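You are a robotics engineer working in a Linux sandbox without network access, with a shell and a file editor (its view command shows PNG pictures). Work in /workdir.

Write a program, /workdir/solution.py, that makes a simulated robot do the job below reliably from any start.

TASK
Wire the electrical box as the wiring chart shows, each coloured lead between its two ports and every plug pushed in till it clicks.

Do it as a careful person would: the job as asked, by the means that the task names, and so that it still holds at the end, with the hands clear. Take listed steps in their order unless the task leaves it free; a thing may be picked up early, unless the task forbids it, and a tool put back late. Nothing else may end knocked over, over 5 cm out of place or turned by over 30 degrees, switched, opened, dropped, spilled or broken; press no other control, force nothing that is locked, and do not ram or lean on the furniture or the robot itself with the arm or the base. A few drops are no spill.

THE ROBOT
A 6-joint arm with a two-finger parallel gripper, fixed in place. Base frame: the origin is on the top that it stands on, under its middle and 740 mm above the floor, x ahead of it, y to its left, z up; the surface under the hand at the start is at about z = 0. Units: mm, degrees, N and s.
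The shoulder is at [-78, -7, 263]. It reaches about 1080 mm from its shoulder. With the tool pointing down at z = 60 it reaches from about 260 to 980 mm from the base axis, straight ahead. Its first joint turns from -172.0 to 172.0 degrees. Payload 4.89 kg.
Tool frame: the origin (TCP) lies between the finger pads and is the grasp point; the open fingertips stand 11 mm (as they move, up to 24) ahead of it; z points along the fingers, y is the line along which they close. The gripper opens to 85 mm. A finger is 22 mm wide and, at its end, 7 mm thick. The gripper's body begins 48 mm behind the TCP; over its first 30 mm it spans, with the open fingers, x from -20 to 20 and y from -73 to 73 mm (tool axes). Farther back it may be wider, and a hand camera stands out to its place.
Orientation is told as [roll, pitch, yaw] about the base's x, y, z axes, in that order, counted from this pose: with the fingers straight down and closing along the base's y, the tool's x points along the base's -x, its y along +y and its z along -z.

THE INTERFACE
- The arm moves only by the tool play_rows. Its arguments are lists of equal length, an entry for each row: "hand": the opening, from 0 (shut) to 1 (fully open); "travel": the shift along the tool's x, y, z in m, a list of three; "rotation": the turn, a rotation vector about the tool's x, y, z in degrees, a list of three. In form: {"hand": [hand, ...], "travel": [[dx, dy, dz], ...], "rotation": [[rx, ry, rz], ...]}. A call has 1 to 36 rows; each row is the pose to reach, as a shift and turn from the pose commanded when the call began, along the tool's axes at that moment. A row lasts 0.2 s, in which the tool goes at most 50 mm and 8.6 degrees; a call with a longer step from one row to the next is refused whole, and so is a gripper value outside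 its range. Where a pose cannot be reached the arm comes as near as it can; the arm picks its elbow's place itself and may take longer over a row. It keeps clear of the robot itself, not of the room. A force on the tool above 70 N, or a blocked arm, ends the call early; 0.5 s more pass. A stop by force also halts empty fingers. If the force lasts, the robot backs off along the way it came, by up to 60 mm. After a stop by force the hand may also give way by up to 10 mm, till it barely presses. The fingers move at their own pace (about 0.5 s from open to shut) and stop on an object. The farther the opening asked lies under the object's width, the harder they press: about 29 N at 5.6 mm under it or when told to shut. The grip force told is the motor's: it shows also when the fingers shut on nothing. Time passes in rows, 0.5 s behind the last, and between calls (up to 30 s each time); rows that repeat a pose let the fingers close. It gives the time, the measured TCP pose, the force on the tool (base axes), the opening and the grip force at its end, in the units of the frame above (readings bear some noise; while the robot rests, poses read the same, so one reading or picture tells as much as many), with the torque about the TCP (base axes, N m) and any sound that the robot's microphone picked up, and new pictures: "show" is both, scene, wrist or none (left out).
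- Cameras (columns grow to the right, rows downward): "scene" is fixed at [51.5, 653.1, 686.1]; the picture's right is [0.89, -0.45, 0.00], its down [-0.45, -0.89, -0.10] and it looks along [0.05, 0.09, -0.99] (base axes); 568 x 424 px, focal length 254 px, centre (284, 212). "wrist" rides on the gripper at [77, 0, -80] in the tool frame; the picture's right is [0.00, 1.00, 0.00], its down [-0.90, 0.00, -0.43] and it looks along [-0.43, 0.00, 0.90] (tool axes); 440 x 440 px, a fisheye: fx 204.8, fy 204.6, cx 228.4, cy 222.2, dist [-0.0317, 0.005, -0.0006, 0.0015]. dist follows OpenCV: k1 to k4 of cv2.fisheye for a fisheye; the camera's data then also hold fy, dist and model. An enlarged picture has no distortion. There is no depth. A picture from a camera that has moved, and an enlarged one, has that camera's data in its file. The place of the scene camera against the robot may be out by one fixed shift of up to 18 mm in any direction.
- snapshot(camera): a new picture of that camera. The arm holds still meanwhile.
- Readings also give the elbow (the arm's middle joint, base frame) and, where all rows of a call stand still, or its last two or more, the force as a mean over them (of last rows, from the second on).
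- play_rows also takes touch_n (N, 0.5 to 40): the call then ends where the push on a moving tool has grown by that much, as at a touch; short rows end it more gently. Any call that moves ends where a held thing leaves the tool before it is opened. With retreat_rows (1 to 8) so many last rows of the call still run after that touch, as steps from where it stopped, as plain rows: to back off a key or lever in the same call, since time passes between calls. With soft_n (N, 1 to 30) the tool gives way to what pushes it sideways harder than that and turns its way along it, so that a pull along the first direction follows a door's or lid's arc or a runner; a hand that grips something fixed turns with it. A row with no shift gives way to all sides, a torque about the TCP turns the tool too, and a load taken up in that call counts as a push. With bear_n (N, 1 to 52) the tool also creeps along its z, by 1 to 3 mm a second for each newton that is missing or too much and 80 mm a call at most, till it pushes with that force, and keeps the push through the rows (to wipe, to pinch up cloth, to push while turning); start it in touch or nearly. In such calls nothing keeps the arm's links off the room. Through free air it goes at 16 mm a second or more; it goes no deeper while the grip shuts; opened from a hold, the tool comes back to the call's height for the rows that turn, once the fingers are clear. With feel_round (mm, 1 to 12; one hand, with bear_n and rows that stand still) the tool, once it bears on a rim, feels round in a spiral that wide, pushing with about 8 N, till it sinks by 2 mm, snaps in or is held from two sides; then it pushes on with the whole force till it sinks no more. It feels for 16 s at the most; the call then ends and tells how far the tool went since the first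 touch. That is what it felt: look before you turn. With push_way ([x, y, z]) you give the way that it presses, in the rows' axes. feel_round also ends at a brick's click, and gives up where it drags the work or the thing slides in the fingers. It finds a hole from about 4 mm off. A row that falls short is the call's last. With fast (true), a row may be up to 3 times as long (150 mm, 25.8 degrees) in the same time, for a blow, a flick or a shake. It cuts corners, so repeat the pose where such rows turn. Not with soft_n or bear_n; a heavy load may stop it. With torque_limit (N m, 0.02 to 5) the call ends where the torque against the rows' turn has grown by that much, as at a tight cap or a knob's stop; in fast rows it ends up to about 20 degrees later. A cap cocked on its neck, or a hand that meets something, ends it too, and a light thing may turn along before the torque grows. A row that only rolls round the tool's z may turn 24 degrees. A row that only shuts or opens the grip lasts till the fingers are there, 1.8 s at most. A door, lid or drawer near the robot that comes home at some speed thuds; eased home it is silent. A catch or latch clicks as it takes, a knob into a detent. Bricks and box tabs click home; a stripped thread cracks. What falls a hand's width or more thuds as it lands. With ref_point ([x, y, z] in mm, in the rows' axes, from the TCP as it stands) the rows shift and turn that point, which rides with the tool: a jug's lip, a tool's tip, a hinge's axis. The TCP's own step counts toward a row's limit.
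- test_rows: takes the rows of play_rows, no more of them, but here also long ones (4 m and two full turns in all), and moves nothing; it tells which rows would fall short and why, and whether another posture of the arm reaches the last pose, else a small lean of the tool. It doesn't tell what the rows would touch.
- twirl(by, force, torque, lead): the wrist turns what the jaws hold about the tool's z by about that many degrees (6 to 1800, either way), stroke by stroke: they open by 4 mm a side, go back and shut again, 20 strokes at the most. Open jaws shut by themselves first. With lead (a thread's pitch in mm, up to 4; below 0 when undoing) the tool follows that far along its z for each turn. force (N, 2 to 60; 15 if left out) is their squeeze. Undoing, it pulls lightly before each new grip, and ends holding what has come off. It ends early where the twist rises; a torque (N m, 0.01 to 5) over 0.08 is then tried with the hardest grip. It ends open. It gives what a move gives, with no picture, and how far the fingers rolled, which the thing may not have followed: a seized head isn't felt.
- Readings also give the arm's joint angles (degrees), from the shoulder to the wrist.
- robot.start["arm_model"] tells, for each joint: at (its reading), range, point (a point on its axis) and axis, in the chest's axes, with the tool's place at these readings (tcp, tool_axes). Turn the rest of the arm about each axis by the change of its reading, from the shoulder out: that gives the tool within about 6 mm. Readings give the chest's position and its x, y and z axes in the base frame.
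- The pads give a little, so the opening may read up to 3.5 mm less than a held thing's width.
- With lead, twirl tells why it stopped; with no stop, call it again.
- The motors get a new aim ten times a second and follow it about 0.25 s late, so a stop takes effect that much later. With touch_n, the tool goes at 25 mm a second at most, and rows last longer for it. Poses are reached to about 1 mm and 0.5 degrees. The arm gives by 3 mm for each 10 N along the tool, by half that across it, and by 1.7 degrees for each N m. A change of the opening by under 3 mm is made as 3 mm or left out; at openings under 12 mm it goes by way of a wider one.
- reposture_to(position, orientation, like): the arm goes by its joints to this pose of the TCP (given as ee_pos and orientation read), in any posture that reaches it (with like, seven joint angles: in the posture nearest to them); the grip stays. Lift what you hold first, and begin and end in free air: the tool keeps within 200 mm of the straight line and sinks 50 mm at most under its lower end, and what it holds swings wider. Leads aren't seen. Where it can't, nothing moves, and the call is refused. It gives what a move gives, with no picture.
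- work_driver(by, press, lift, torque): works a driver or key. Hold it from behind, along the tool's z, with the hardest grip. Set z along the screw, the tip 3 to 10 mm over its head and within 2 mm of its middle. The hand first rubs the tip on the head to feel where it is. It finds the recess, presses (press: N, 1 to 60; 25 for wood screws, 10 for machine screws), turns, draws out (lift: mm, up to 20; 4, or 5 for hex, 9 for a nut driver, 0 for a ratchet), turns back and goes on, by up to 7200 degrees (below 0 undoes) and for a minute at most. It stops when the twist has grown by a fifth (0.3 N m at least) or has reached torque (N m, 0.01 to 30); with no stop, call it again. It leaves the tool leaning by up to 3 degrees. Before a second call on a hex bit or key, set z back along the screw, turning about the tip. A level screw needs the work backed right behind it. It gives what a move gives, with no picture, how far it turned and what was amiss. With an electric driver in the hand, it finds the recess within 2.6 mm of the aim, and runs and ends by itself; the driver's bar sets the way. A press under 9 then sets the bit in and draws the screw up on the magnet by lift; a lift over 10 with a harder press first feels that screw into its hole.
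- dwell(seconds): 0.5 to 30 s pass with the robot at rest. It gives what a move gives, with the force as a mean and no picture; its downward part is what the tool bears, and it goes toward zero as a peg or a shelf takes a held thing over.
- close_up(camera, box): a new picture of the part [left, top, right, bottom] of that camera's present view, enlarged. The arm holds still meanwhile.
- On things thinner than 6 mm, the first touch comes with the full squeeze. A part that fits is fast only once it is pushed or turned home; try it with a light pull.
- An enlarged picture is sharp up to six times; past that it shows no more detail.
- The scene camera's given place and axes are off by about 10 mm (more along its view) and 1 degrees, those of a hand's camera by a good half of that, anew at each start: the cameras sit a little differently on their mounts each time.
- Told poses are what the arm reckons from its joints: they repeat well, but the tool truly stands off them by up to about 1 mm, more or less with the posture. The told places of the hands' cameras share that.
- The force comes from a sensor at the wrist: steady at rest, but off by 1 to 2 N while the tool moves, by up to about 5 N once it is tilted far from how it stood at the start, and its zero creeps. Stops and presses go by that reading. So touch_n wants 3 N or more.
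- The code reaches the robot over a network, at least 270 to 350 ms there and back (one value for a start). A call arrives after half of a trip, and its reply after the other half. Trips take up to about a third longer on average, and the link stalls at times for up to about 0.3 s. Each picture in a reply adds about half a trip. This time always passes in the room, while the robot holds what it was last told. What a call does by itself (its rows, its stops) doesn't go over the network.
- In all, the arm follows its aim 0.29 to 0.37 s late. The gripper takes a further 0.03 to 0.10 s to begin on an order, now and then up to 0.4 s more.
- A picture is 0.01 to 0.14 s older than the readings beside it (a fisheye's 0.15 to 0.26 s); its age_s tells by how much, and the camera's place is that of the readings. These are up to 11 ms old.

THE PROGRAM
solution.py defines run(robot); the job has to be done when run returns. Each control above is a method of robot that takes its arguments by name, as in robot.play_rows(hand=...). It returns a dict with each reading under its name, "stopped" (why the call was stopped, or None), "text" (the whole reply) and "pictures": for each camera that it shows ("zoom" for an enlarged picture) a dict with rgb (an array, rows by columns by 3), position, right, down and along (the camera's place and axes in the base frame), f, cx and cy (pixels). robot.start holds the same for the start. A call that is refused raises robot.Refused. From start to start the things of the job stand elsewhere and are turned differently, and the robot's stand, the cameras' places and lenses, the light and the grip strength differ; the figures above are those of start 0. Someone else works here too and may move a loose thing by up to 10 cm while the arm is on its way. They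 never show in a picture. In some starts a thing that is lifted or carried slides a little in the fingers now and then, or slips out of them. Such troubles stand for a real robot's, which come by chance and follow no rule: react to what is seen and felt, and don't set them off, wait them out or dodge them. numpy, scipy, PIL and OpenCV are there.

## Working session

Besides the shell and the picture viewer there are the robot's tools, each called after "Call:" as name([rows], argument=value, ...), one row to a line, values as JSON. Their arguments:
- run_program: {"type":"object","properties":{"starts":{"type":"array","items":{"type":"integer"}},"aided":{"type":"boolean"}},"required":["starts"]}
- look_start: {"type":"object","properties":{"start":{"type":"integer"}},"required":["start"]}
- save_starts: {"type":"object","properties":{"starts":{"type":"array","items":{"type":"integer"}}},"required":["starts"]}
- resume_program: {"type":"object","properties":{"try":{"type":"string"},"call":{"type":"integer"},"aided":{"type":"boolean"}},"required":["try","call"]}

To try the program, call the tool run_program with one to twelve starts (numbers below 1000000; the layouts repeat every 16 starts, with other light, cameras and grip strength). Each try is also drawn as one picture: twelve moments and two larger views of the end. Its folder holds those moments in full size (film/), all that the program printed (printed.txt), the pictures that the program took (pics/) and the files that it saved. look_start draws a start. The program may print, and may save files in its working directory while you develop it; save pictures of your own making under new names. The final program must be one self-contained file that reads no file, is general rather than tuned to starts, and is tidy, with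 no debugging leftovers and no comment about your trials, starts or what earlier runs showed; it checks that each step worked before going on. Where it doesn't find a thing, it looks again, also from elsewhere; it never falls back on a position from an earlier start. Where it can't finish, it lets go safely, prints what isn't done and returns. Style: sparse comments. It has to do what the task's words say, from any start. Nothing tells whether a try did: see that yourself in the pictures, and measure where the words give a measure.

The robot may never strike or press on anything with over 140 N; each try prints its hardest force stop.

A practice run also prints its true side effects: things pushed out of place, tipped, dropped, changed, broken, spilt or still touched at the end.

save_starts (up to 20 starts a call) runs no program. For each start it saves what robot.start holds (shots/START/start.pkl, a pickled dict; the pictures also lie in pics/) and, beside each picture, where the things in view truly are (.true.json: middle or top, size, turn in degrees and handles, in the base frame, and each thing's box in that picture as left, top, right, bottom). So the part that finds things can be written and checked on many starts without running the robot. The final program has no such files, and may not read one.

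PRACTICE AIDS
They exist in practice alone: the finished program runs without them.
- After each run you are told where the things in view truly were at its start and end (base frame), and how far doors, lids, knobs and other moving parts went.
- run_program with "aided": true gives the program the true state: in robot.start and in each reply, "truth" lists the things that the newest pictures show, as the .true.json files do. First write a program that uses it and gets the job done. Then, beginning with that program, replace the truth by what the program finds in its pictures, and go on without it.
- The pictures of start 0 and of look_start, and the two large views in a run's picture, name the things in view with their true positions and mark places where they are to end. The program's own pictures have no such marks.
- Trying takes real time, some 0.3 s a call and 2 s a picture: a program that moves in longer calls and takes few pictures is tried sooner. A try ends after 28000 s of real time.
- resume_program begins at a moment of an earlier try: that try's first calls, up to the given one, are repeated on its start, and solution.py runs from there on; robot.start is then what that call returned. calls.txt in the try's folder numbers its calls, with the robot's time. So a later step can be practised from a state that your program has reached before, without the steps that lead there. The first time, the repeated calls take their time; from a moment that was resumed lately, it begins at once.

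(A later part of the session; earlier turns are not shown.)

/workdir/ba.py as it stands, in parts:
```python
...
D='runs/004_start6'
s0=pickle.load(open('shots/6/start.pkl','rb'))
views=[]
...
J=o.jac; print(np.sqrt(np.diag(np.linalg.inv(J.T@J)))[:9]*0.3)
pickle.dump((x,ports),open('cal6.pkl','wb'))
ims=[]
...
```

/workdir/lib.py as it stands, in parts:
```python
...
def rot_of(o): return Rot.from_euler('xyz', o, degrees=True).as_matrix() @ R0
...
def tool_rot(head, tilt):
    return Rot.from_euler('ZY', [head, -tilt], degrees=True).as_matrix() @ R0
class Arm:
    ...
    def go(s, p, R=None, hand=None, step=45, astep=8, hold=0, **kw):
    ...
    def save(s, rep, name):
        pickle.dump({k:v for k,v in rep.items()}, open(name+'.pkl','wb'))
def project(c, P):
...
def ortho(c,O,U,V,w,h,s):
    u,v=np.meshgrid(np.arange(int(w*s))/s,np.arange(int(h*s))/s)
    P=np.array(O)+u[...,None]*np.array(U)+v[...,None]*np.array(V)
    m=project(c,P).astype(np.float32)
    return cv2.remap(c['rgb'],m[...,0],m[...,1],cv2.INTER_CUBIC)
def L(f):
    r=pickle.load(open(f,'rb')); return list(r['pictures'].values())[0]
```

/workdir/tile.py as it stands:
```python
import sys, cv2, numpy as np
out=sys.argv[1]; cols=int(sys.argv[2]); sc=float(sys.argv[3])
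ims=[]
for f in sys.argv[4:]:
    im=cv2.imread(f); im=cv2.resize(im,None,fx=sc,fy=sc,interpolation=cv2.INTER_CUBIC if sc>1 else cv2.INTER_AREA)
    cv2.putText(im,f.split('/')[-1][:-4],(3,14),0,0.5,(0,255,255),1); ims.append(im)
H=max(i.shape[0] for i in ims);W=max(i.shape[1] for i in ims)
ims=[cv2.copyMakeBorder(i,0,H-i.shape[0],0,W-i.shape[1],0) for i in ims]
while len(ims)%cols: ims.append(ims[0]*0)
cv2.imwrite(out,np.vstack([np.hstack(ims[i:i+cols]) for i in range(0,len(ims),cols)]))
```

View /workdir/v/t.png

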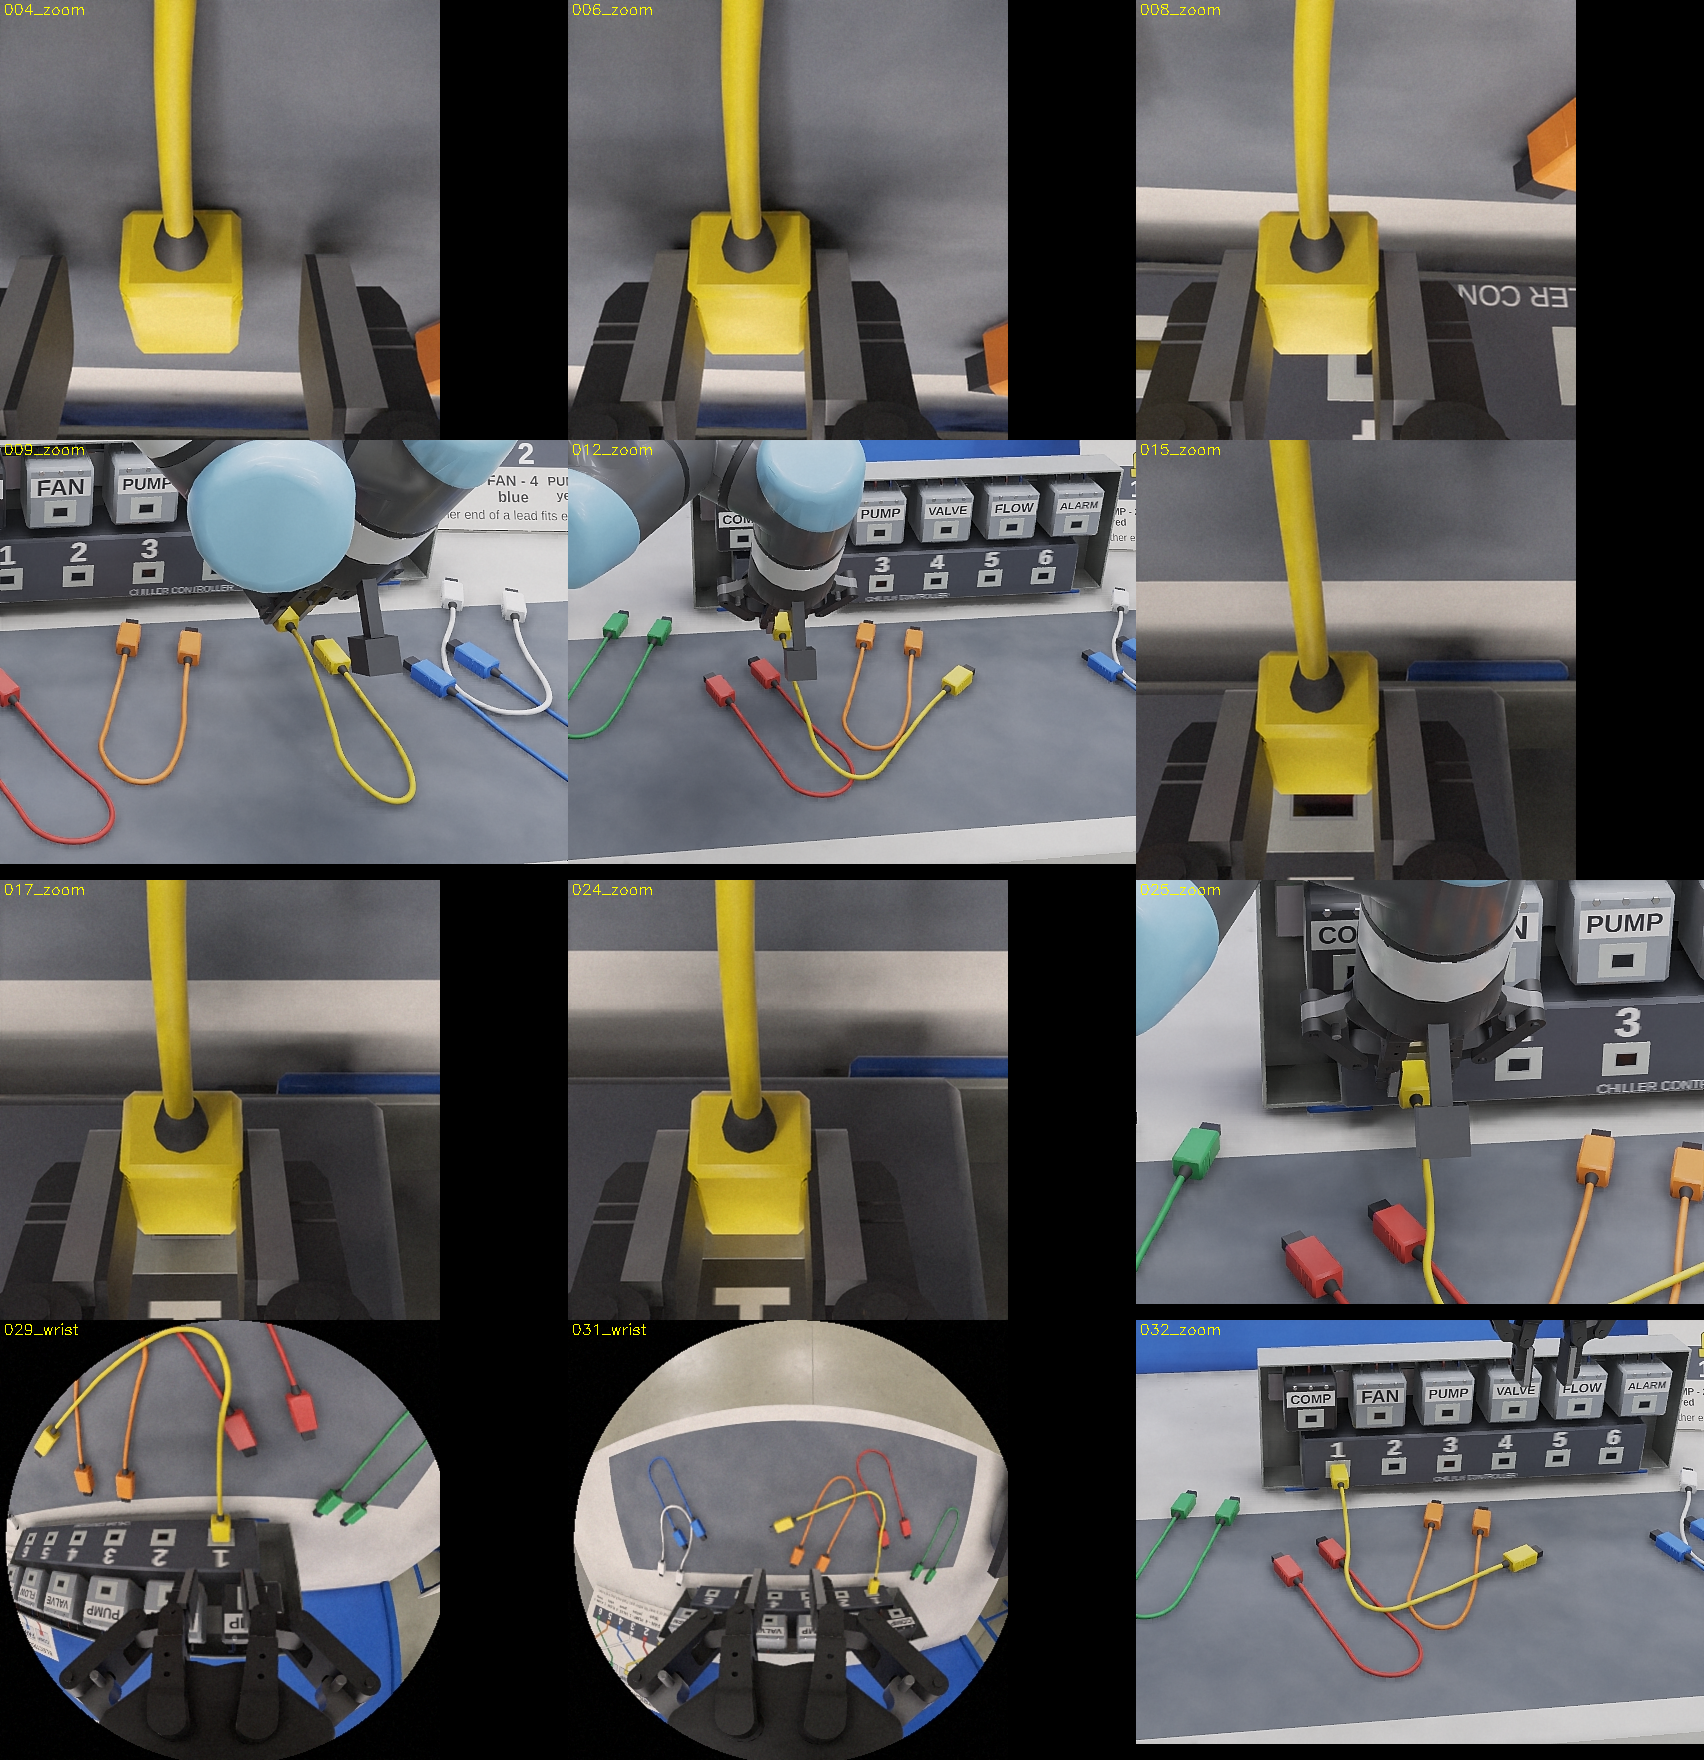

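```bash
cd /workdir && cat > expc.py <<'E'
def setup(robot):
    a = Arm(robot)
    def brief(t,r):
        print(t, r['time'], r['ee_pos'], r['orientation'], 'F',r['ft_force'],'T',r['torque'], 'w',r['grip_width'], r['gripper_force'], [l for l in r['text'].split('\n') if l.split(':')[0] not in ('time','ee_pos','orientation','ft_force','torque','grip_width','gripper_force','joint angles','elbow','chest position','chest axes',"joints allow a turn about the tool's z of")])
    def sc(P,h=55):
        u,v=project(robot.start['pictures']['scene'],P)
        return robot.close_up(camera='scene',box=[int(u-h*1.34),int(v-h),int(u+h*1.34),int(v+h)])
    def wz(n): a.save(robot.close_up(camera='wrist',box=[178,190,278,290]),n)
    def pick(c,head):
        f=np.array([np.cos(np.radians(head)),np.sin(np.radians(head)),0]); R=tool_rot(head,35)
        p=np.array([c[0],c[1],27.])-f*15.5
        a.go(p+[0,0,80],R,hand=38/85)
        a.go(p,R,step=20,hold=1)
        brief('close',a.go(p,R,hand=0,hold=2))
        a.go(p+[0,0,50],R,step=20)
    def insert(x,z):
        R=tool_rot(90,35)
        a.go([x,170-37-15,z+20],R,step=20,hold=2)
        brief('in',a.go([x,170-22,z+20],R,step=2,hold=2))
        brief('open',a.go(a.p,a.R,hand=30/85,hold=2))
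        a.go(a.p-a.R[:,2]*80,a.R)
    return a,brief,sc,wz,pick,insert
E
cat > exp3.py <<'E'
def run(robot):
    a,brief,sc,wz,pick,insert=setup(robot)
    pick((367,150),71)
    R=tool_rot(90,35)
    a.go([400,60,150],R,step=20); sc([400,0,80],80)
    a.go([400,60,230],R,step=20); sc([400,0,120],80)
    a.go([400,60,330],R,step=20); sc([400,0,170],100)
    a.go([810,60,330],R,step=20); sc([810,0,170],100)
    a.go([810,60,200],R,step=20); sc([810,0,100],80)
    a.go([810,60,130],R,step=20); sc([810,0,60],80)
    insert(810,40); a.go([650,0,250],tool_rot(90,0)); sc([760,0,30],80)
    pick((592,123),71)
    a.go([592,0,140],R,step=20); sc([600,0,30],80)
    brief('drop',a.go(a.p,a.R,hand=50/85,hold=3)); a.go([650,0,250],tool_rot(90,0)); sc([600,0,30],80)
E
cat lib.py expc.py exp3.py > solution.py
```

```text
(no output)
```

Call:
run_program(starts=[6])

```text
start 6: the program ran to its end; ended at 55 s after 31 calls; force stops 0; side effects: none; picture: runs/006_start6/film.png
truly, at the start (base frame, mm): green lead middle [309.0, 60.0, 3.0]; green plug middle [318.0, 167.0, 7.0], turned -19.0 degrees; green plug middle [367.0, 150.0, 7.0], turned -19.0 degrees; red lead middle [494.0, -37.0, 3.0]; red plug middle [425.0, 46.0, 7.0], turned 26.0 degrees; red plug middle [472.0, 68.0, 7.0], turned 26.0 degrees; orange lead middle [582.0, 17.0, 3.0]; orange plug middle [592.0, 123.0, 7.0], turned -19.0 degrees; orange plug middle [641.0, 106.0, 7.0], turned -19.0 degrees; yellow lead middle [741.0, -22.0, 3.0]; yellow plug middle [704.0, 78.0, 7.0], turned 6.0 degrees; yellow plug middle [755.0, 84.0, 7.0], turned 6.0 degrees; blue lead middle [889.0, -39.0, 3.0]; blue plug middle [825.0, 47.0, 7.0], turned 23.0 degrees; blue plug middle [873.0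, 67.0, 7.0], turned 23.0 degrees; white lead middle [888.0, 58.0, 4.0]
truly, at the end (base frame, mm): green lead middle [309.0, 60.0, 3.0]; green plug middle [318.0, 167.0, 7.0], turned -19.0 degrees; green plug middle [367.0, 150.0, 7.0], turned -19.0 degrees; red lead middle [494.0, -37.0, 3.0]; red plug middle [425.0, 46.0, 7.0], turned 26.0 degrees; red plug middle [472.0, 68.0, 7.0], turned 26.0 degrees; orange lead middle [642.0, -65.0, 6.0]; orange plug middle [639.0, 36.0, 7.0], turned -169.0 degrees; orange plug middle [685.0, 25.0, 9.0], turned 145.0 degrees; yellow lead middle [741.0, -22.0, 3.0]; yellow plug middle [704.0, 78.0, 7.0], turned 6.0 degrees; yellow plug middle [755.0, 84.0, 7.0], turned 6.0 degrees; blue lead middle [889.0, -39.0, 3.0]; blue plug middle [825.0, 47.0, 7.0], turned 23.0 degrees; blue plug middle [873.0, 67.0, 7.0], turned 23.0 degrees; white lead middle [888.0, 58.0, 4.0]
close 5.8 [363.7, 156.2, 150.9] [4.0, -28.3, 55.1] F [1.2, 0.5, 1.1] T [-0.12, 0.2, 0.11] w 0.0 35.4 ["out of reach, approached as far as the arm can: row 1 (row 1: the arm would meet the robot's body; short by 42.0 mm and 5.0 degrees)"]
in 33.7 [810.5, 147.6, 60.4] [0.0, -35.0, 89.8] F [1.2, -0.8, 0.2] T [0.01, 0.14, 0.12] w 0.0 33.7 ['mean force: [0.81, -0.74, 0.51]']
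open 35.6 [810.5, 147.6, 60.3] [0.0, -35.0, 89.8] F [0.6, -0.6, 0.6] T [0.0, 0.09, 0.08] w 30.1 0.0 ['mean force: [0.79, -0.68, 0.32]']
close 45.9 [586.9, 108.5, 27.4] [-0.2, -35.2, 71.3] F [2.4, -0.4, 1.9] T [-0.11, 0.36, 0.24] w 18.0 42.7 ['mean force: [1.89, -0.45, 1.69]']
drop 52.6 [591.9, 0.1, 139.8] [-0.1, -35.1, 90.0] F [0.6, -1.1, 0.6] T [0.06, 0.12, 0.08] w 49.6 0.1 ['mean force: [0.5, -0.89, 0.26]', 'heard: thud']
```

```bash
cd /workdir && python3 tile.py v/t.png 3 1 $(ls $(ls -d runs/* | tail -1)/pics/*.png | grep -v /000_)
```

```text
(no output)
```

View /workdir/v/t.png

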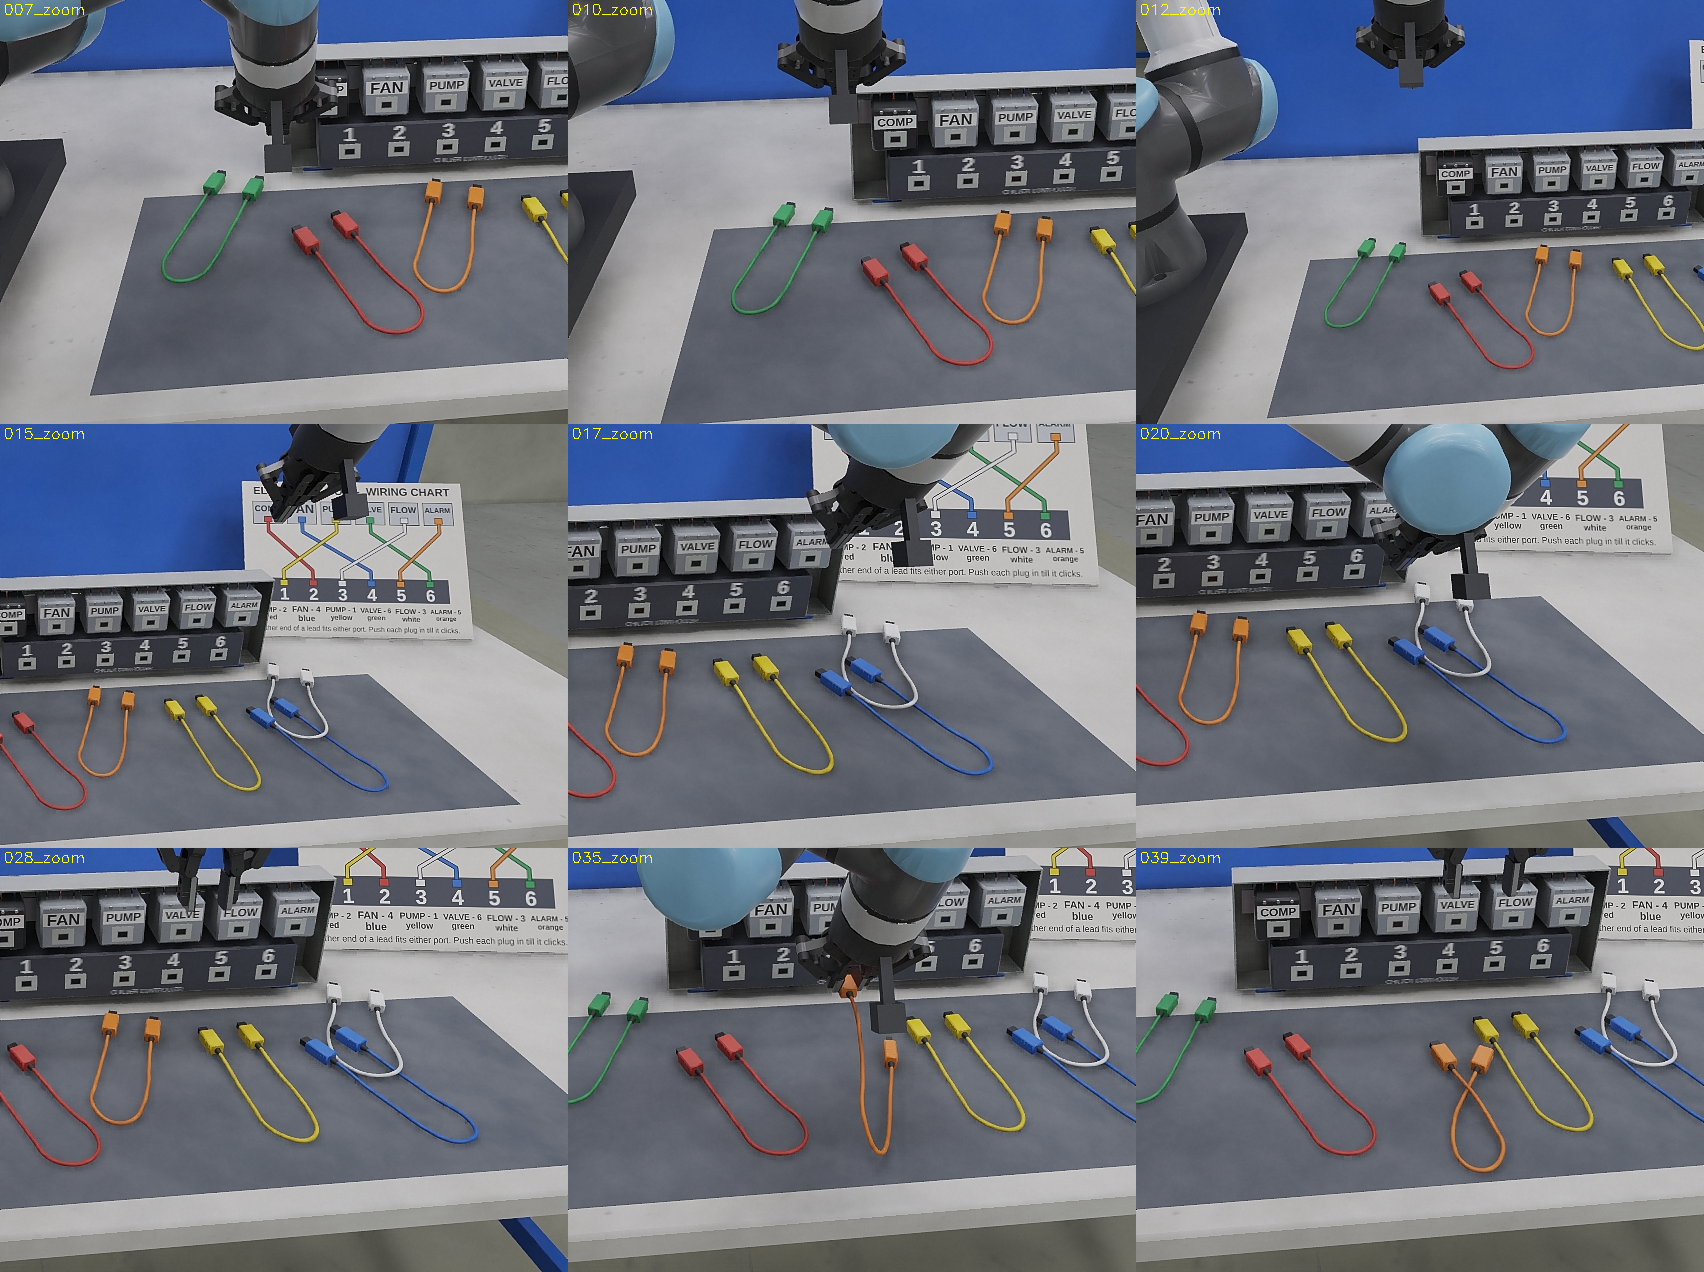

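```bash
cd /workdir && cat > exp3.py <<'E'
def run(robot):
    a,brief,sc,wz,pick,insert=setup(robot)
    a.go([650,0,250],tool_rot(90,0))
    pick((639,36),101); wz('flip')
    insert(746,40);  a.go([650,0,250],tool_rot(90,0)); sc([660,0,30],60)
    pick((472,68),116)
    R=tool_rot(90,35)
    a.go([470,60,150],R,step=20); sc([470,0,80],70)
    a.go([470,60,230],R,step=20); sc([470,0,120],80)
    a.go([470,60,330],R,step=20); sc([470,0,170],100)
    a.go([470,60,400],R,step=20); sc([470,0,230],110)
    a.go([554,60,400],R,step=20); sc([554,0,230],110)
    a.go([554,60,260],R,step=20); sc([554,0,100],80)
    a.go([554,60,130],R,step=20); sc([554,0,60],80)
    insert(554,40); a.go([650,0,250],tool_rot(90,0)); sc([660,0,30],70)
E
cat lib.py expc.py exp3.py > solution.py; tail -3 runs/006_start6/calls.txt
```

```text
29 52.6 s play_rows
30 54.7 s play_rows
31 55.1 s close_up
```

Call:
resume_program(try="runs/006_start6", call=31)

```text
start 6: the program crashed; ended at 79 s after 11 calls; force stops 0; side effects: none; picture: runs/007_start6/film.png
truly, at the start (base frame, mm): green lead middle [309.0, 60.0, 3.0]; green plug middle [318.0, 167.0, 7.0], turned -19.0 degrees; green plug middle [367.0, 150.0, 7.0], turned -19.0 degrees; red lead middle [494.0, -37.0, 3.0]; red plug middle [425.0, 46.0, 7.0], turned 26.0 degrees; red plug middle [472.0, 68.0, 7.0], turned 26.0 degrees; orange lead middle [582.0, 17.0, 3.0]; orange plug middle [592.0, 123.0, 7.0], turned -19.0 degrees; orange plug middle [641.0, 106.0, 7.0], turned -19.0 degrees; yellow lead middle [741.0, -22.0, 3.0]; yellow plug middle [704.0, 78.0, 7.0], turned 6.0 degrees; yellow plug middle [755.0, 84.0, 7.0], turned 6.0 degrees; blue lead middle [889.0, -39.0, 3.0]; blue plug middle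 [825.0, 47.0, 7.0], turned 23.0 degrees; blue plug middle [873.0, 67.0, 7.0], turned 23.0 degrees; white lead middle [888.0, 58.0, 4.0]
truly, at the end (base frame, mm): green lead middle [309.0, 60.0, 3.0]; green plug middle [318.0, 167.0, 7.0], turned -19.0 degrees; green plug middle [367.0, 150.0, 7.0], turned -19.0 degrees; red lead middle [494.0, -37.0, 3.0]; red plug middle [425.0, 46.0, 7.0], turned 26.0 degrees; red plug middle [472.0, 68.0, 7.0], turned 26.0 degrees; orange lead middle [741.0, 39.0, 18.0]; orange plug middle [746.0, 159.0, 40.0], turned 180.0 degrees; orange plug middle [647.0, 96.0, 7.0], turned -142.0 degrees; yellow lead middle [740.0, -22.0, 3.0]; yellow plug middle [704.0, 79.0, 7.0], turned 6.0 degrees; yellow plug middle [755.0, 84.0, 7.0], turned 6.0 degrees; blue lead middle [889.0, -39.0, 3.0]; blue plug middle [825.0, 47.0, 7.0], turned 23.0 degrees; blue plug middle [873.0, 67.0, 7.0], turned 23.0 degrees; white lead middle [888.0, 58.0, 4.0]
close 62.6 [641.3, 20.2, 27.3] [-0.1, -35.2, 100.8] F [1.7, -0.4, 0.3] T [-0.01, 0.22, 0.17] w 18.0 43.3 ['mean force: [1.5, -0.43, 0.63]']
in 72.4 [745.9, 144.3, 60.5] [0.1, -34.5, 89.8] F [1.7, -10.9, -0.5] T [-0.22, 0.2, 0.16] w 18.0 42.3 ['mean force: [1.88, -10.85, -0.79]', 'heard: snap']
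open 75.1 [745.9, 144.3, 60.4] [0.1, -34.4, 89.8] F [2.0, -0.4, -0.1] T [0.04, 0.26, 0.2] w 29.4 0.0 ['mean force: [1.71, -0.57, 0.2]']
Traceback (most recent call last):
  File "solution.py", line 89, in run
    insert(746,40);  a.go([650,0,250],tool_rot(90,0)); sc([660,0,30],60)
                                                       ~~^^^^^^^^^^^^^^^
  File "solution.py", line 68, in sc
    u,v=project(robot.start['pictures']['scene'],P)
                ~~~~~~~~~~~~~~~~~~~~~~~^^^^^^^^^
KeyError: 'scene'
```

```bash
cd /workdir && python3 tile.py v/t.png 3 1 $(ls $(ls -d runs/* | tail -1)/pics/*.png | grep -v /000_ | tail -11)
```

```text
(no output)
```

View /workdir/v/t.png

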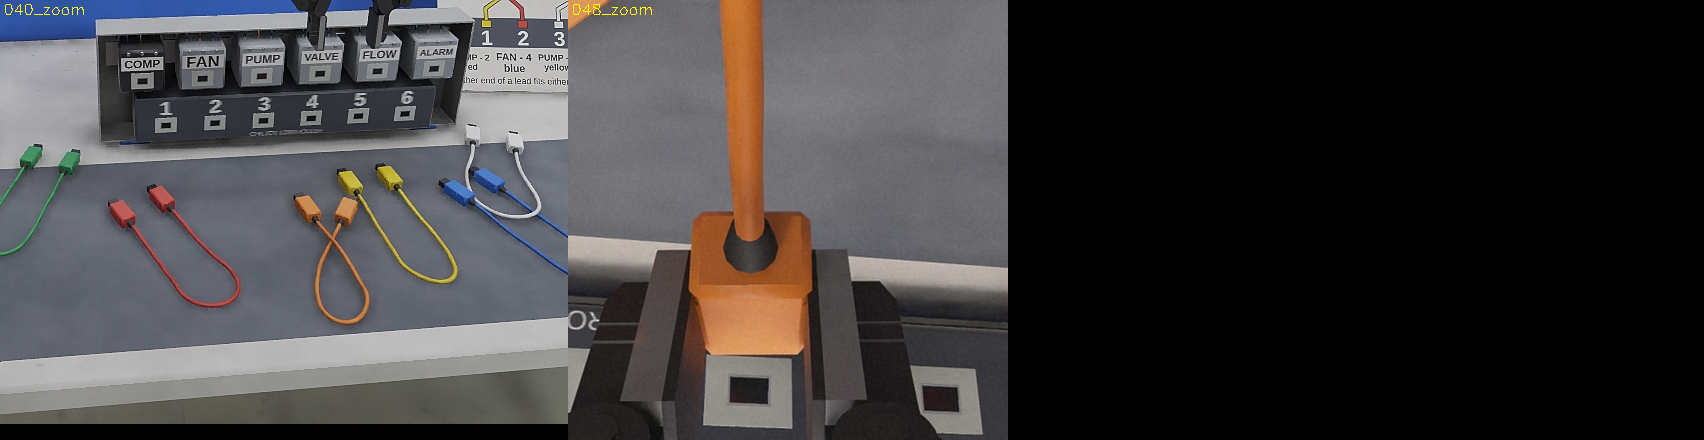

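```bash
cd /workdir && cat > exp3.py <<'E'
def run(robot):
    a,brief,sc,wz,pick,insert=setup(robot)
    a.go([650,0,250],tool_rot(90,0))
    pick((472,68),116)
    R=tool_rot(90,35)
    a.go([470,60,150],R,step=20); sc([470,0,80],70)
    a.go([470,60,230],R,step=20); sc([470,0,120],80)
    a.go([470,60,330],R,step=20); sc([470,0,170],100)
    a.go([470,60,400],R,step=20); sc([470,0,230],110)
    a.go([554,60,400],R,step=20); sc([554,0,230],110)
    a.go([554,60,260],R,step=20); sc([554,0,100],80)
    a.go([554,60,130],R,step=20); sc([554,0,60],80)
    insert(554,40); a.go([650,0,250],tool_rot(90,0)); sc([660,0,30],70)
    pick((755,84),96)
    insert(612,106); a.go([650,0,250],tool_rot(90,0)); sc([660,0,30],70)
E
cat lib.py expc.py exp3.py > solution.py
```

```text
(no output)
```

Call:
run_program(starts=[6])

```text
start 6: the program ran to its end; ended at 65 s after 35 calls; force stops 0; side effects: none; picture: runs/008_start6/film.png
truly, at the start (base frame, mm): green lead middle [309.0, 60.0, 3.0]; green plug middle [318.0, 167.0, 7.0], turned -19.0 degrees; green plug middle [367.0, 150.0, 7.0], turned -19.0 degrees; red lead middle [494.0, -37.0, 3.0]; red plug middle [425.0, 46.0, 7.0], turned 26.0 degrees; red plug middle [472.0, 68.0, 7.0], turned 26.0 degrees; orange lead middle [582.0, 17.0, 3.0]; orange plug middle [592.0, 123.0, 7.0], turned -19.0 degrees; orange plug middle [641.0, 106.0, 7.0], turned -19.0 degrees; yellow lead middle [741.0, -22.0, 3.0]; yellow plug middle [704.0, 78.0, 7.0], turned 6.0 degrees; yellow plug middle [755.0, 84.0, 7.0], turned 6.0 degrees; blue lead middle [889.0, -39.0, 3.0]; blue plug middle [825.0, 47.0, 7.0], turned 23.0 degrees; blue plug middle [873.0, 67.0, 7.0], turned 23.0 degrees; white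 lead middle [888.0, 58.0, 4.0]
truly, at the end (base frame, mm): green lead middle [309.0, 60.0, 3.0]; green plug middle [318.0, 167.0, 7.0], turned -19.0 degrees; green plug middle [367.0, 150.0, 7.0], turned -19.0 degrees; red lead middle [612.0, 39.0, 12.0]; red plug middle [537.0, 9.0, 7.0], turned 53.0 degrees; red plug middle [554.0, 159.0, 40.0], turned 0.0 degrees; orange lead middle [565.0, 24.0, 3.0]; orange plug middle [591.0, 123.0, 7.0], turned -31.0 degrees; orange plug middle [641.0, 105.0, 7.0], turned -28.0 degrees; yellow lead middle [614.0, 51.0, 57.0]; yellow plug middle [678.0, 123.0, 9.0], turned 38.0 degrees; yellow plug middle [612.0, 159.0, 106.0], turned 0.0 degrees; blue lead middle [889.0, -39.0, 3.0]; blue plug middle [825.0, 47.0, 7.0], turned 23.0 degrees; blue plug middle [873.0, 67.0, 7.0], turned 23.0 degrees; white lead middle [888.0, 58.0, 4.0]
close 9.5 [479.1, 53.4, 26.6] [0.0, -35.2, 116.0] F [0.3, -1.4, -1.0] T [0.21, 0.09, 0.0] w 18.3 43.1 ['mean force: [0.21, -1.13, -1.03]']
in 36.7 [554.2, 144.5, 59.7] [0.1, -34.5, 89.6] F [1.2, -10.4, -0.9] T [-0.13, 0.21, 0.18] w 18.0 42.4 ['mean force: [1.3, -10.0, -1.05]', 'heard: snap']
open 39.0 [554.2, 144.4, 59.6] [0.1, -34.5, 89.7] F [1.8, -1.0, 0.6] T [0.06, 0.24, 0.17] w 29.4 0.1 ['mean force: [1.71, -1.01, 0.82]']
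close 49.1 [756.5, 68.8, 26.8] [-0.4, -35.0, 96.1] F [0.6, -0.6, 0.4] T [0.02, 0.09, 0.07] w 18.0 42.5 ['mean force: [0.86, -0.65, 0.29]']
in 58.7 [612.1, 144.4, 126.1] [-0.3, -34.4, 90.3] F [1.4, -13.9, -0.9] T [-0.16, 0.18, 0.12] w 18.0 42.9 ['mean force: [1.42, -13.22, -0.93]', 'heard: snap']
open 61.0 [612.1, 144.3, 126.1] [-0.3, -34.3, 90.3] F [1.2, -1.2, 1.1] T [0.04, 0.17, 0.14] w 29.4 0.0 ['mean force: [1.41, -1.47, 0.98]']
```

```bash
cd /workdir && python3 tile.py v/t.png 3 1 $(ls $(ls -d runs/* | tail -1)/pics/*.png | grep -v /000_ | tail -11)
```

```text
(no output)
```

View /workdir/v/t.png

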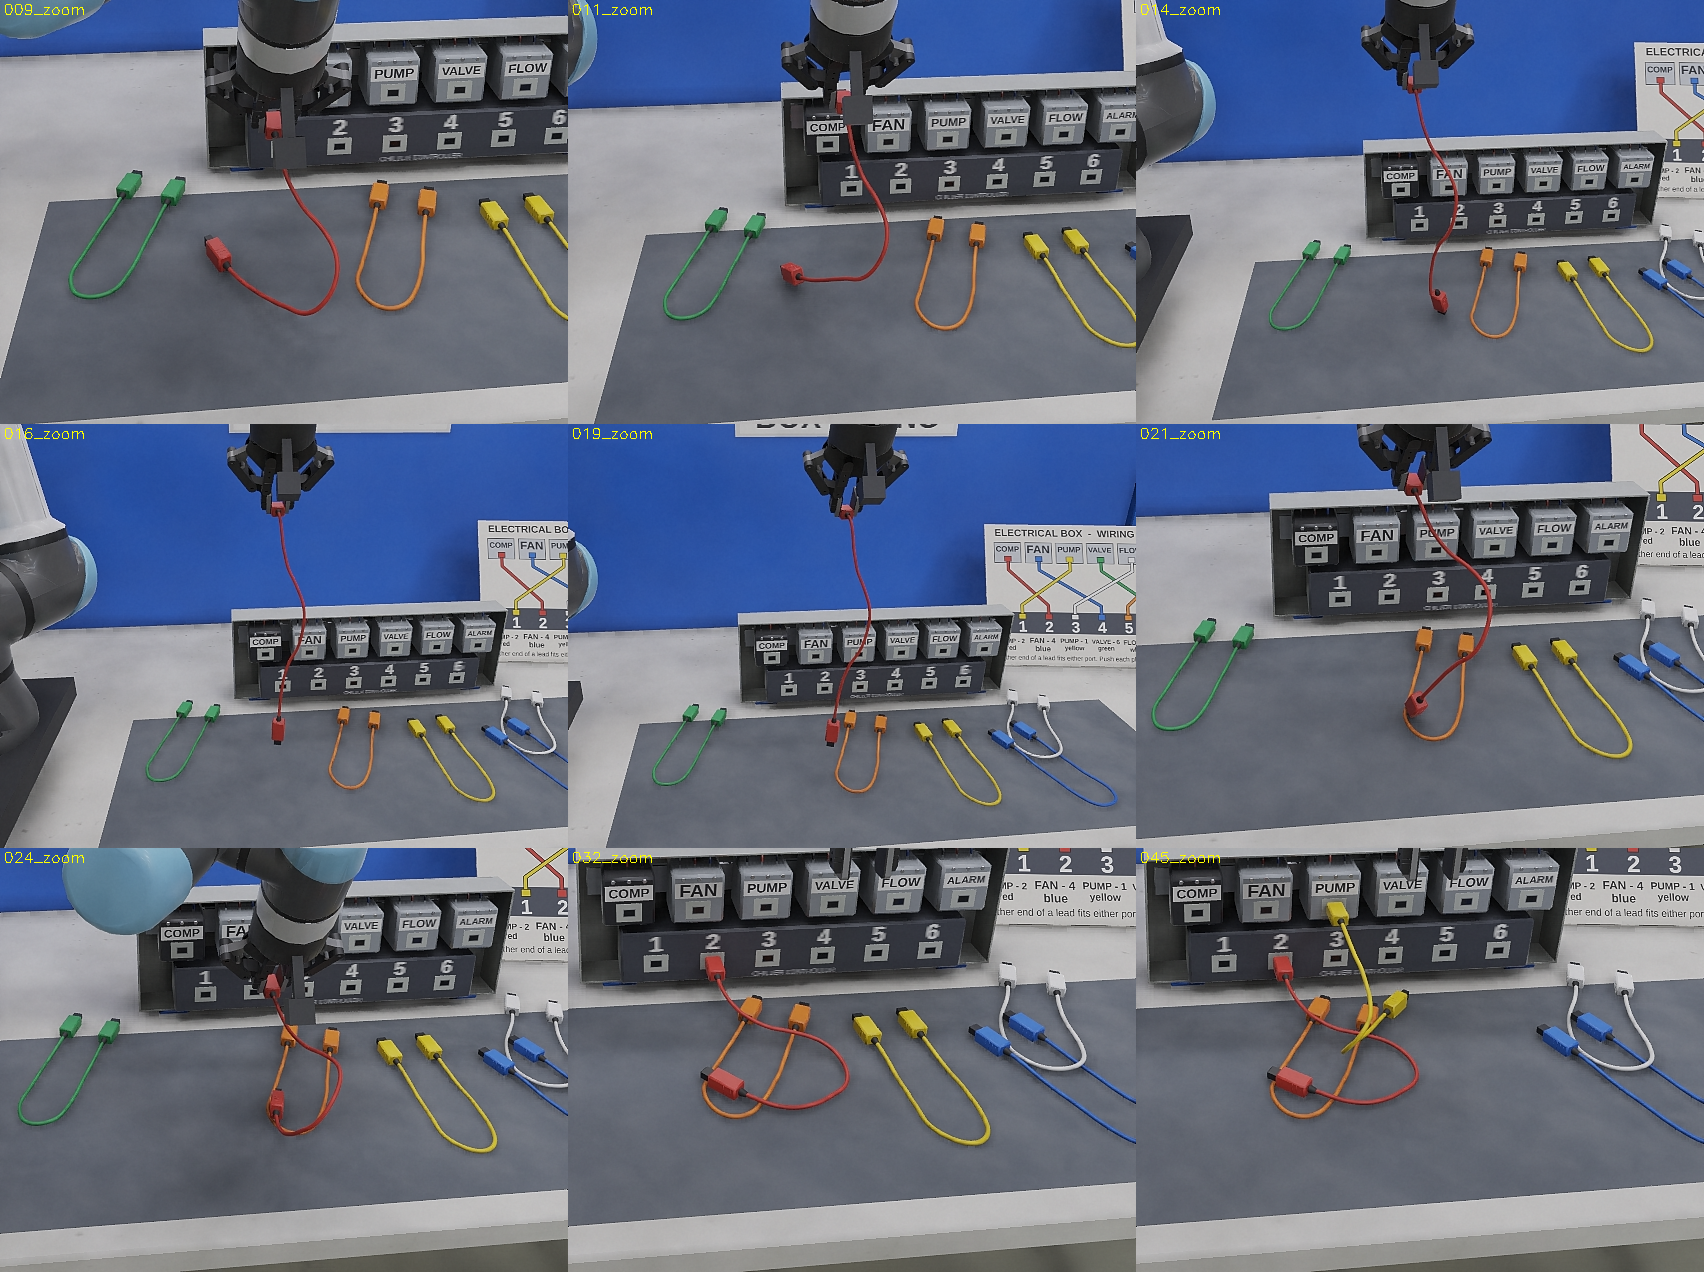

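```bash
cd /workdir && cat > m2.py <<'E'
from lib import *
import json
x,ports=pickle.load(open('cal6.pkl','rb'))
def fix(c,R,x):
    dR=R@Rot.from_rotvec(x[3:6],degrees=True).as_matrix()@R.T
    return dict(c,position=c['position']+R@x[:3],right=dR@c['right'],down=dR@c['down'],along=dR@c['along'])
c=fix(L('runs/003_start6/w1.pkl'),tool_rot(90,0),x)
s=pickle.load(open('shots/6/start.pkl','rb'))
c2=fix(s['pictures']['wrist'],rot_of(s['orientation']),x)
ims=[]
for k in (c,c2,s['pictures']['scene']):
    im=ortho(k,[-50,560,0],[1,0,0],[0,-1,0],1500,800,0.7)[:,:,::-1].copy()
    for gx in range(0,1500,100): cv2.line(im,(int((gx+50)*.7),0),(int((gx+50)*.7),8),(0,0,255)); cv2.putText(im,str(gx),(int((gx+50)*.7),20),0,.4,(0,0,255))
    for gy in range(-200,560,100): cv2.line(im,(0,int((560-gy)*.7)),(8,int((560-gy)*.7)),(0,0,255)); cv2.putText(im,str(gy),(10,int((560-gy)*.7)),0,.4,(0,0,255))
    ims.append(im)
cv2.imwrite('v/t.png',np.vstack(ims))
E
python3 m2.py
```

```text
(no output)
```

View /workdir/v/t.png

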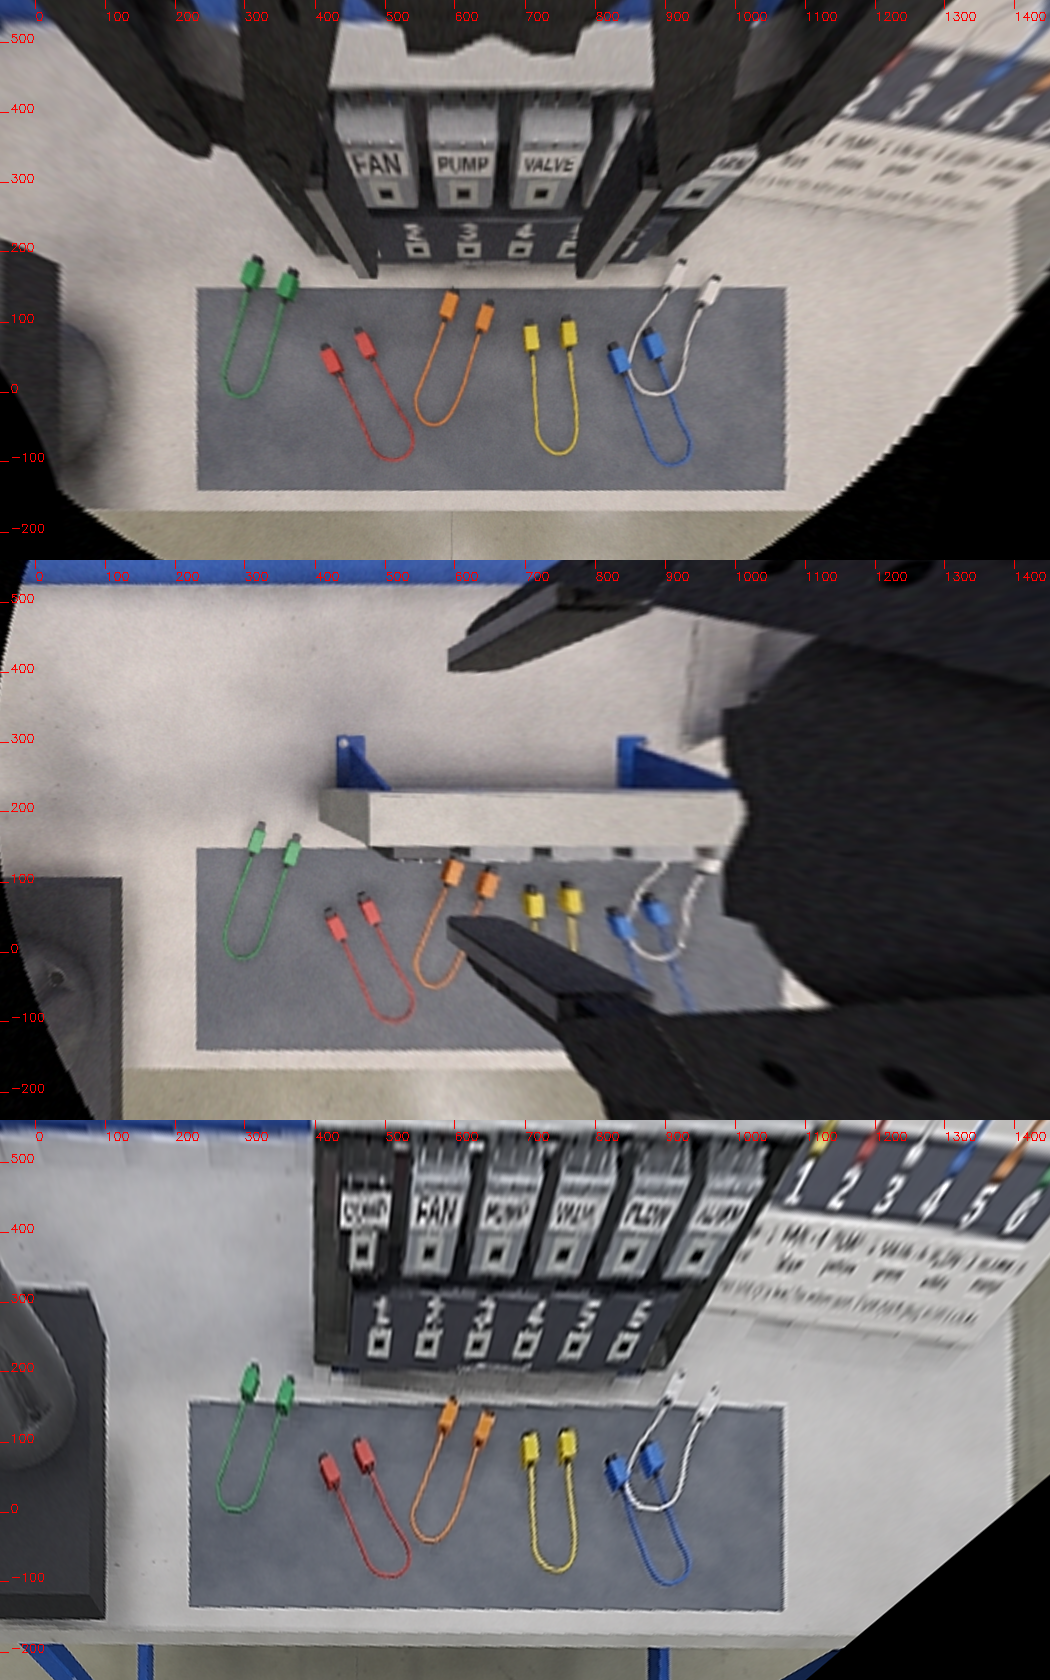

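```bash
cd /workdir && cat > matf.py <<'E'
from lib import *
import time
def sample(cam,P,img=None):
    uv=project(cam,P).astype(np.float32)
    img=cam['rgb'] if img is None else img
    h,w=img.shape[:2]
    ok=((P-cam['position'])@cam['along']>20)&(uv[...,0]>1)&(uv[...,0]<w-2)&(uv[...,1]>1)&(uv[...,1]<h-2)
    if cam.get('model')=='fisheye': ok&=np.hypot(uv[...,0]-cam['cx'],uv[...,1]-cam['cy'])<212
    return cv2.remap(img,uv[...,0],uv[...,1],cv2.INTER_LINEAR),ok
def find_mat(cams):
    S=6.; n=220
    g=np.arange(-n,n+1)*S
    X,Y=np.meshgrid(g,g); P=np.stack([X,Y,0*X],-1)
    layers=[]
    for c in cams:
        im,ok=sample(c,P); im=im.astype(np.float32)+4
        sat=1-im.min(2)/im.max(2)
        blue=(im[...,2]>1.5*im[...,0])&ok
        layers.append(np.dstack([np.log(im.mean(2)),(ok&(sat<0.33)&(im.max(2)>45)),blue,ok&~blue]).astype(np.float32))
    out=[]
    a,b=int(round(420/S)),int(round(145/S))
    for ang in np.arange(0,180,2.):
        M=cv2.getRotationMatrix2D((n,n),ang,1); tot=0; wall=0
        for lay in layers:
            r=cv2.warpAffine(lay,M,(2*n+1,2*n+1)); lum,ok=r[...,0],r[...,1]>0.9
            for ax,half,other in ((0,b,a),(1,a,b)):
                d=(np.roll(lum,-2,ax)-np.roll(lum,2,ax))*(np.roll(ok,-2,ax)&np.roll(ok,2,ax))
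                for sg in (1,-1):
                    e=np.clip((sg*d-0.15)/0.25,0,1)
                    e=cv2.boxFilter(e,-1,(2*other,3) if ax==0 else (3,2*other))
                    tot=tot+np.roll(e,-sg*half,ax)*(1.0 if ax==0 else 0.6)
            wall=wall+r[...,2]
        v,u=np.unravel_index(np.argmax(tot),tot.shape)
        xs=slice(max(u-a,0),u+a)
        side=wall[v+85:v+130,xs].sum()-wall[max(v-130,0):max(v-85,0),xs].sum()
        c,s=np.cos(np.radians(ang)),np.sin(np.radians(ang))
        p=np.array([c*(u-n)-s*(v-n),s*(u-n)+c*(v-n)])*S
        out.append((tot[v,u],p,ang if side>0 else ang-180,side))
    out.sort(key=lambda t:-t[0])
    return out
if __name__=='__main__':
  for i in range(16):
    s=pickle.load(open(f'shots/{i}/start.pkl','rb')); t=time.time()
    for cams in (['scene','wrist'],['scene']):
        o=find_mat([s['pictures'][c] for c in cams])
        sec=[k for k in o if abs((k[2]-o[0][2]+90)%180-90)>12][0]
        print(i,round(o[0][0],2),o[0][1].round(),o[0][2],int(o[0][3]),'second',round(sec[0],2),end='  |  ')
    print(round(time.time()-t,1))
E
python3 matf.py
```

```text
0 3.18 [ 60. 600.] -90.0 -5614 second 1.62  |  0 2.23 [ 72. 618.] -90.0 -4870 second 0.97  |  1.3
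1 3.06 [ 606. -216.] 0.0 10261 second 1.22  |  1 2.8 [ 612. -216.] 0.0 5540 second 0.98  |  1.3
2 4.57 [600. -66.] -180.0 -8373 second 1.68  |  2 2.64 [600. -72.] -180.0 -4483 second 1.03  |  1.4
3 4.24 [600. -54.] -180.0 -6351 second 1.74  |  3 2.43 [594. -48.] -180.0 -3387 second 1.06  |  1.4
4 2.52 [642.  24.] 0.0 9718 second 1.43  |  4 1.88 [642.  30.] 0.0 4633 second 1.05  |  1.4
5 4.18 [658. -59.] 178.0 7703 second 1.57  |  5 2.54 [640. -64.] 178.0 4159 second 1.11  |  1.5
6 4.01 [648.   6.] 0.0 8648 second 1.74  |  6 2.77 [642.   6.] 0.0 4206 second 1.07  |  1.9
7 4.79 [ 54. 600.] -90.0 -4284 second 1.92  |  7 2.24 [ 54. 624.] -90.0 -5 second 1.16  |  1.7
8 2.31 [ 60. 612.] -90.0 -11480 second 1.07  |  8 2.1 [ 60. 612.] -90.0 -5692 second 1.04  |  1.5
9 2.8 [423. 343.] -134.0 -7314 second 1.33  |  9 1.87 [452. 356.] -134.0 -2863 second 0.93  |  1.7
10 3.3 [ 446. -470.] 134.0 11629 second 1.61  |  10 2.23 [ 437. -462.] 134.0 5703 second 1.16  |  1.7
11 2.84 [ 390. -443.] 136.0 1802 second 1.26  |  11 2.46 [ 402. -447.] 136.0 1745 second 1.26  |  1.6
12 4.94 [600. -60.] -180.0 -5307 second 1.99  |  12 2.79 [612. -60.] -180.0 -2498 second 1.08  |  1.6
13 3.15 [ 66. 600.] -90.0 -133 second 1.53  |  13 2.64 [ 72. 606.] -90.0 0 second 1.06  |  1.6
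14 3.25 [ 654. -216.] 0.0 9983 second 1.47  |  14 2.84 [ 660. -216.] 0.0 5836 second 1.28  |  1.5
15 3.24 [ 612. -234.] 0.0 10460 second 1.33  |  15 2.77 [ 612. -234.] 0.0 5496 second 1.0  |  1.4
```

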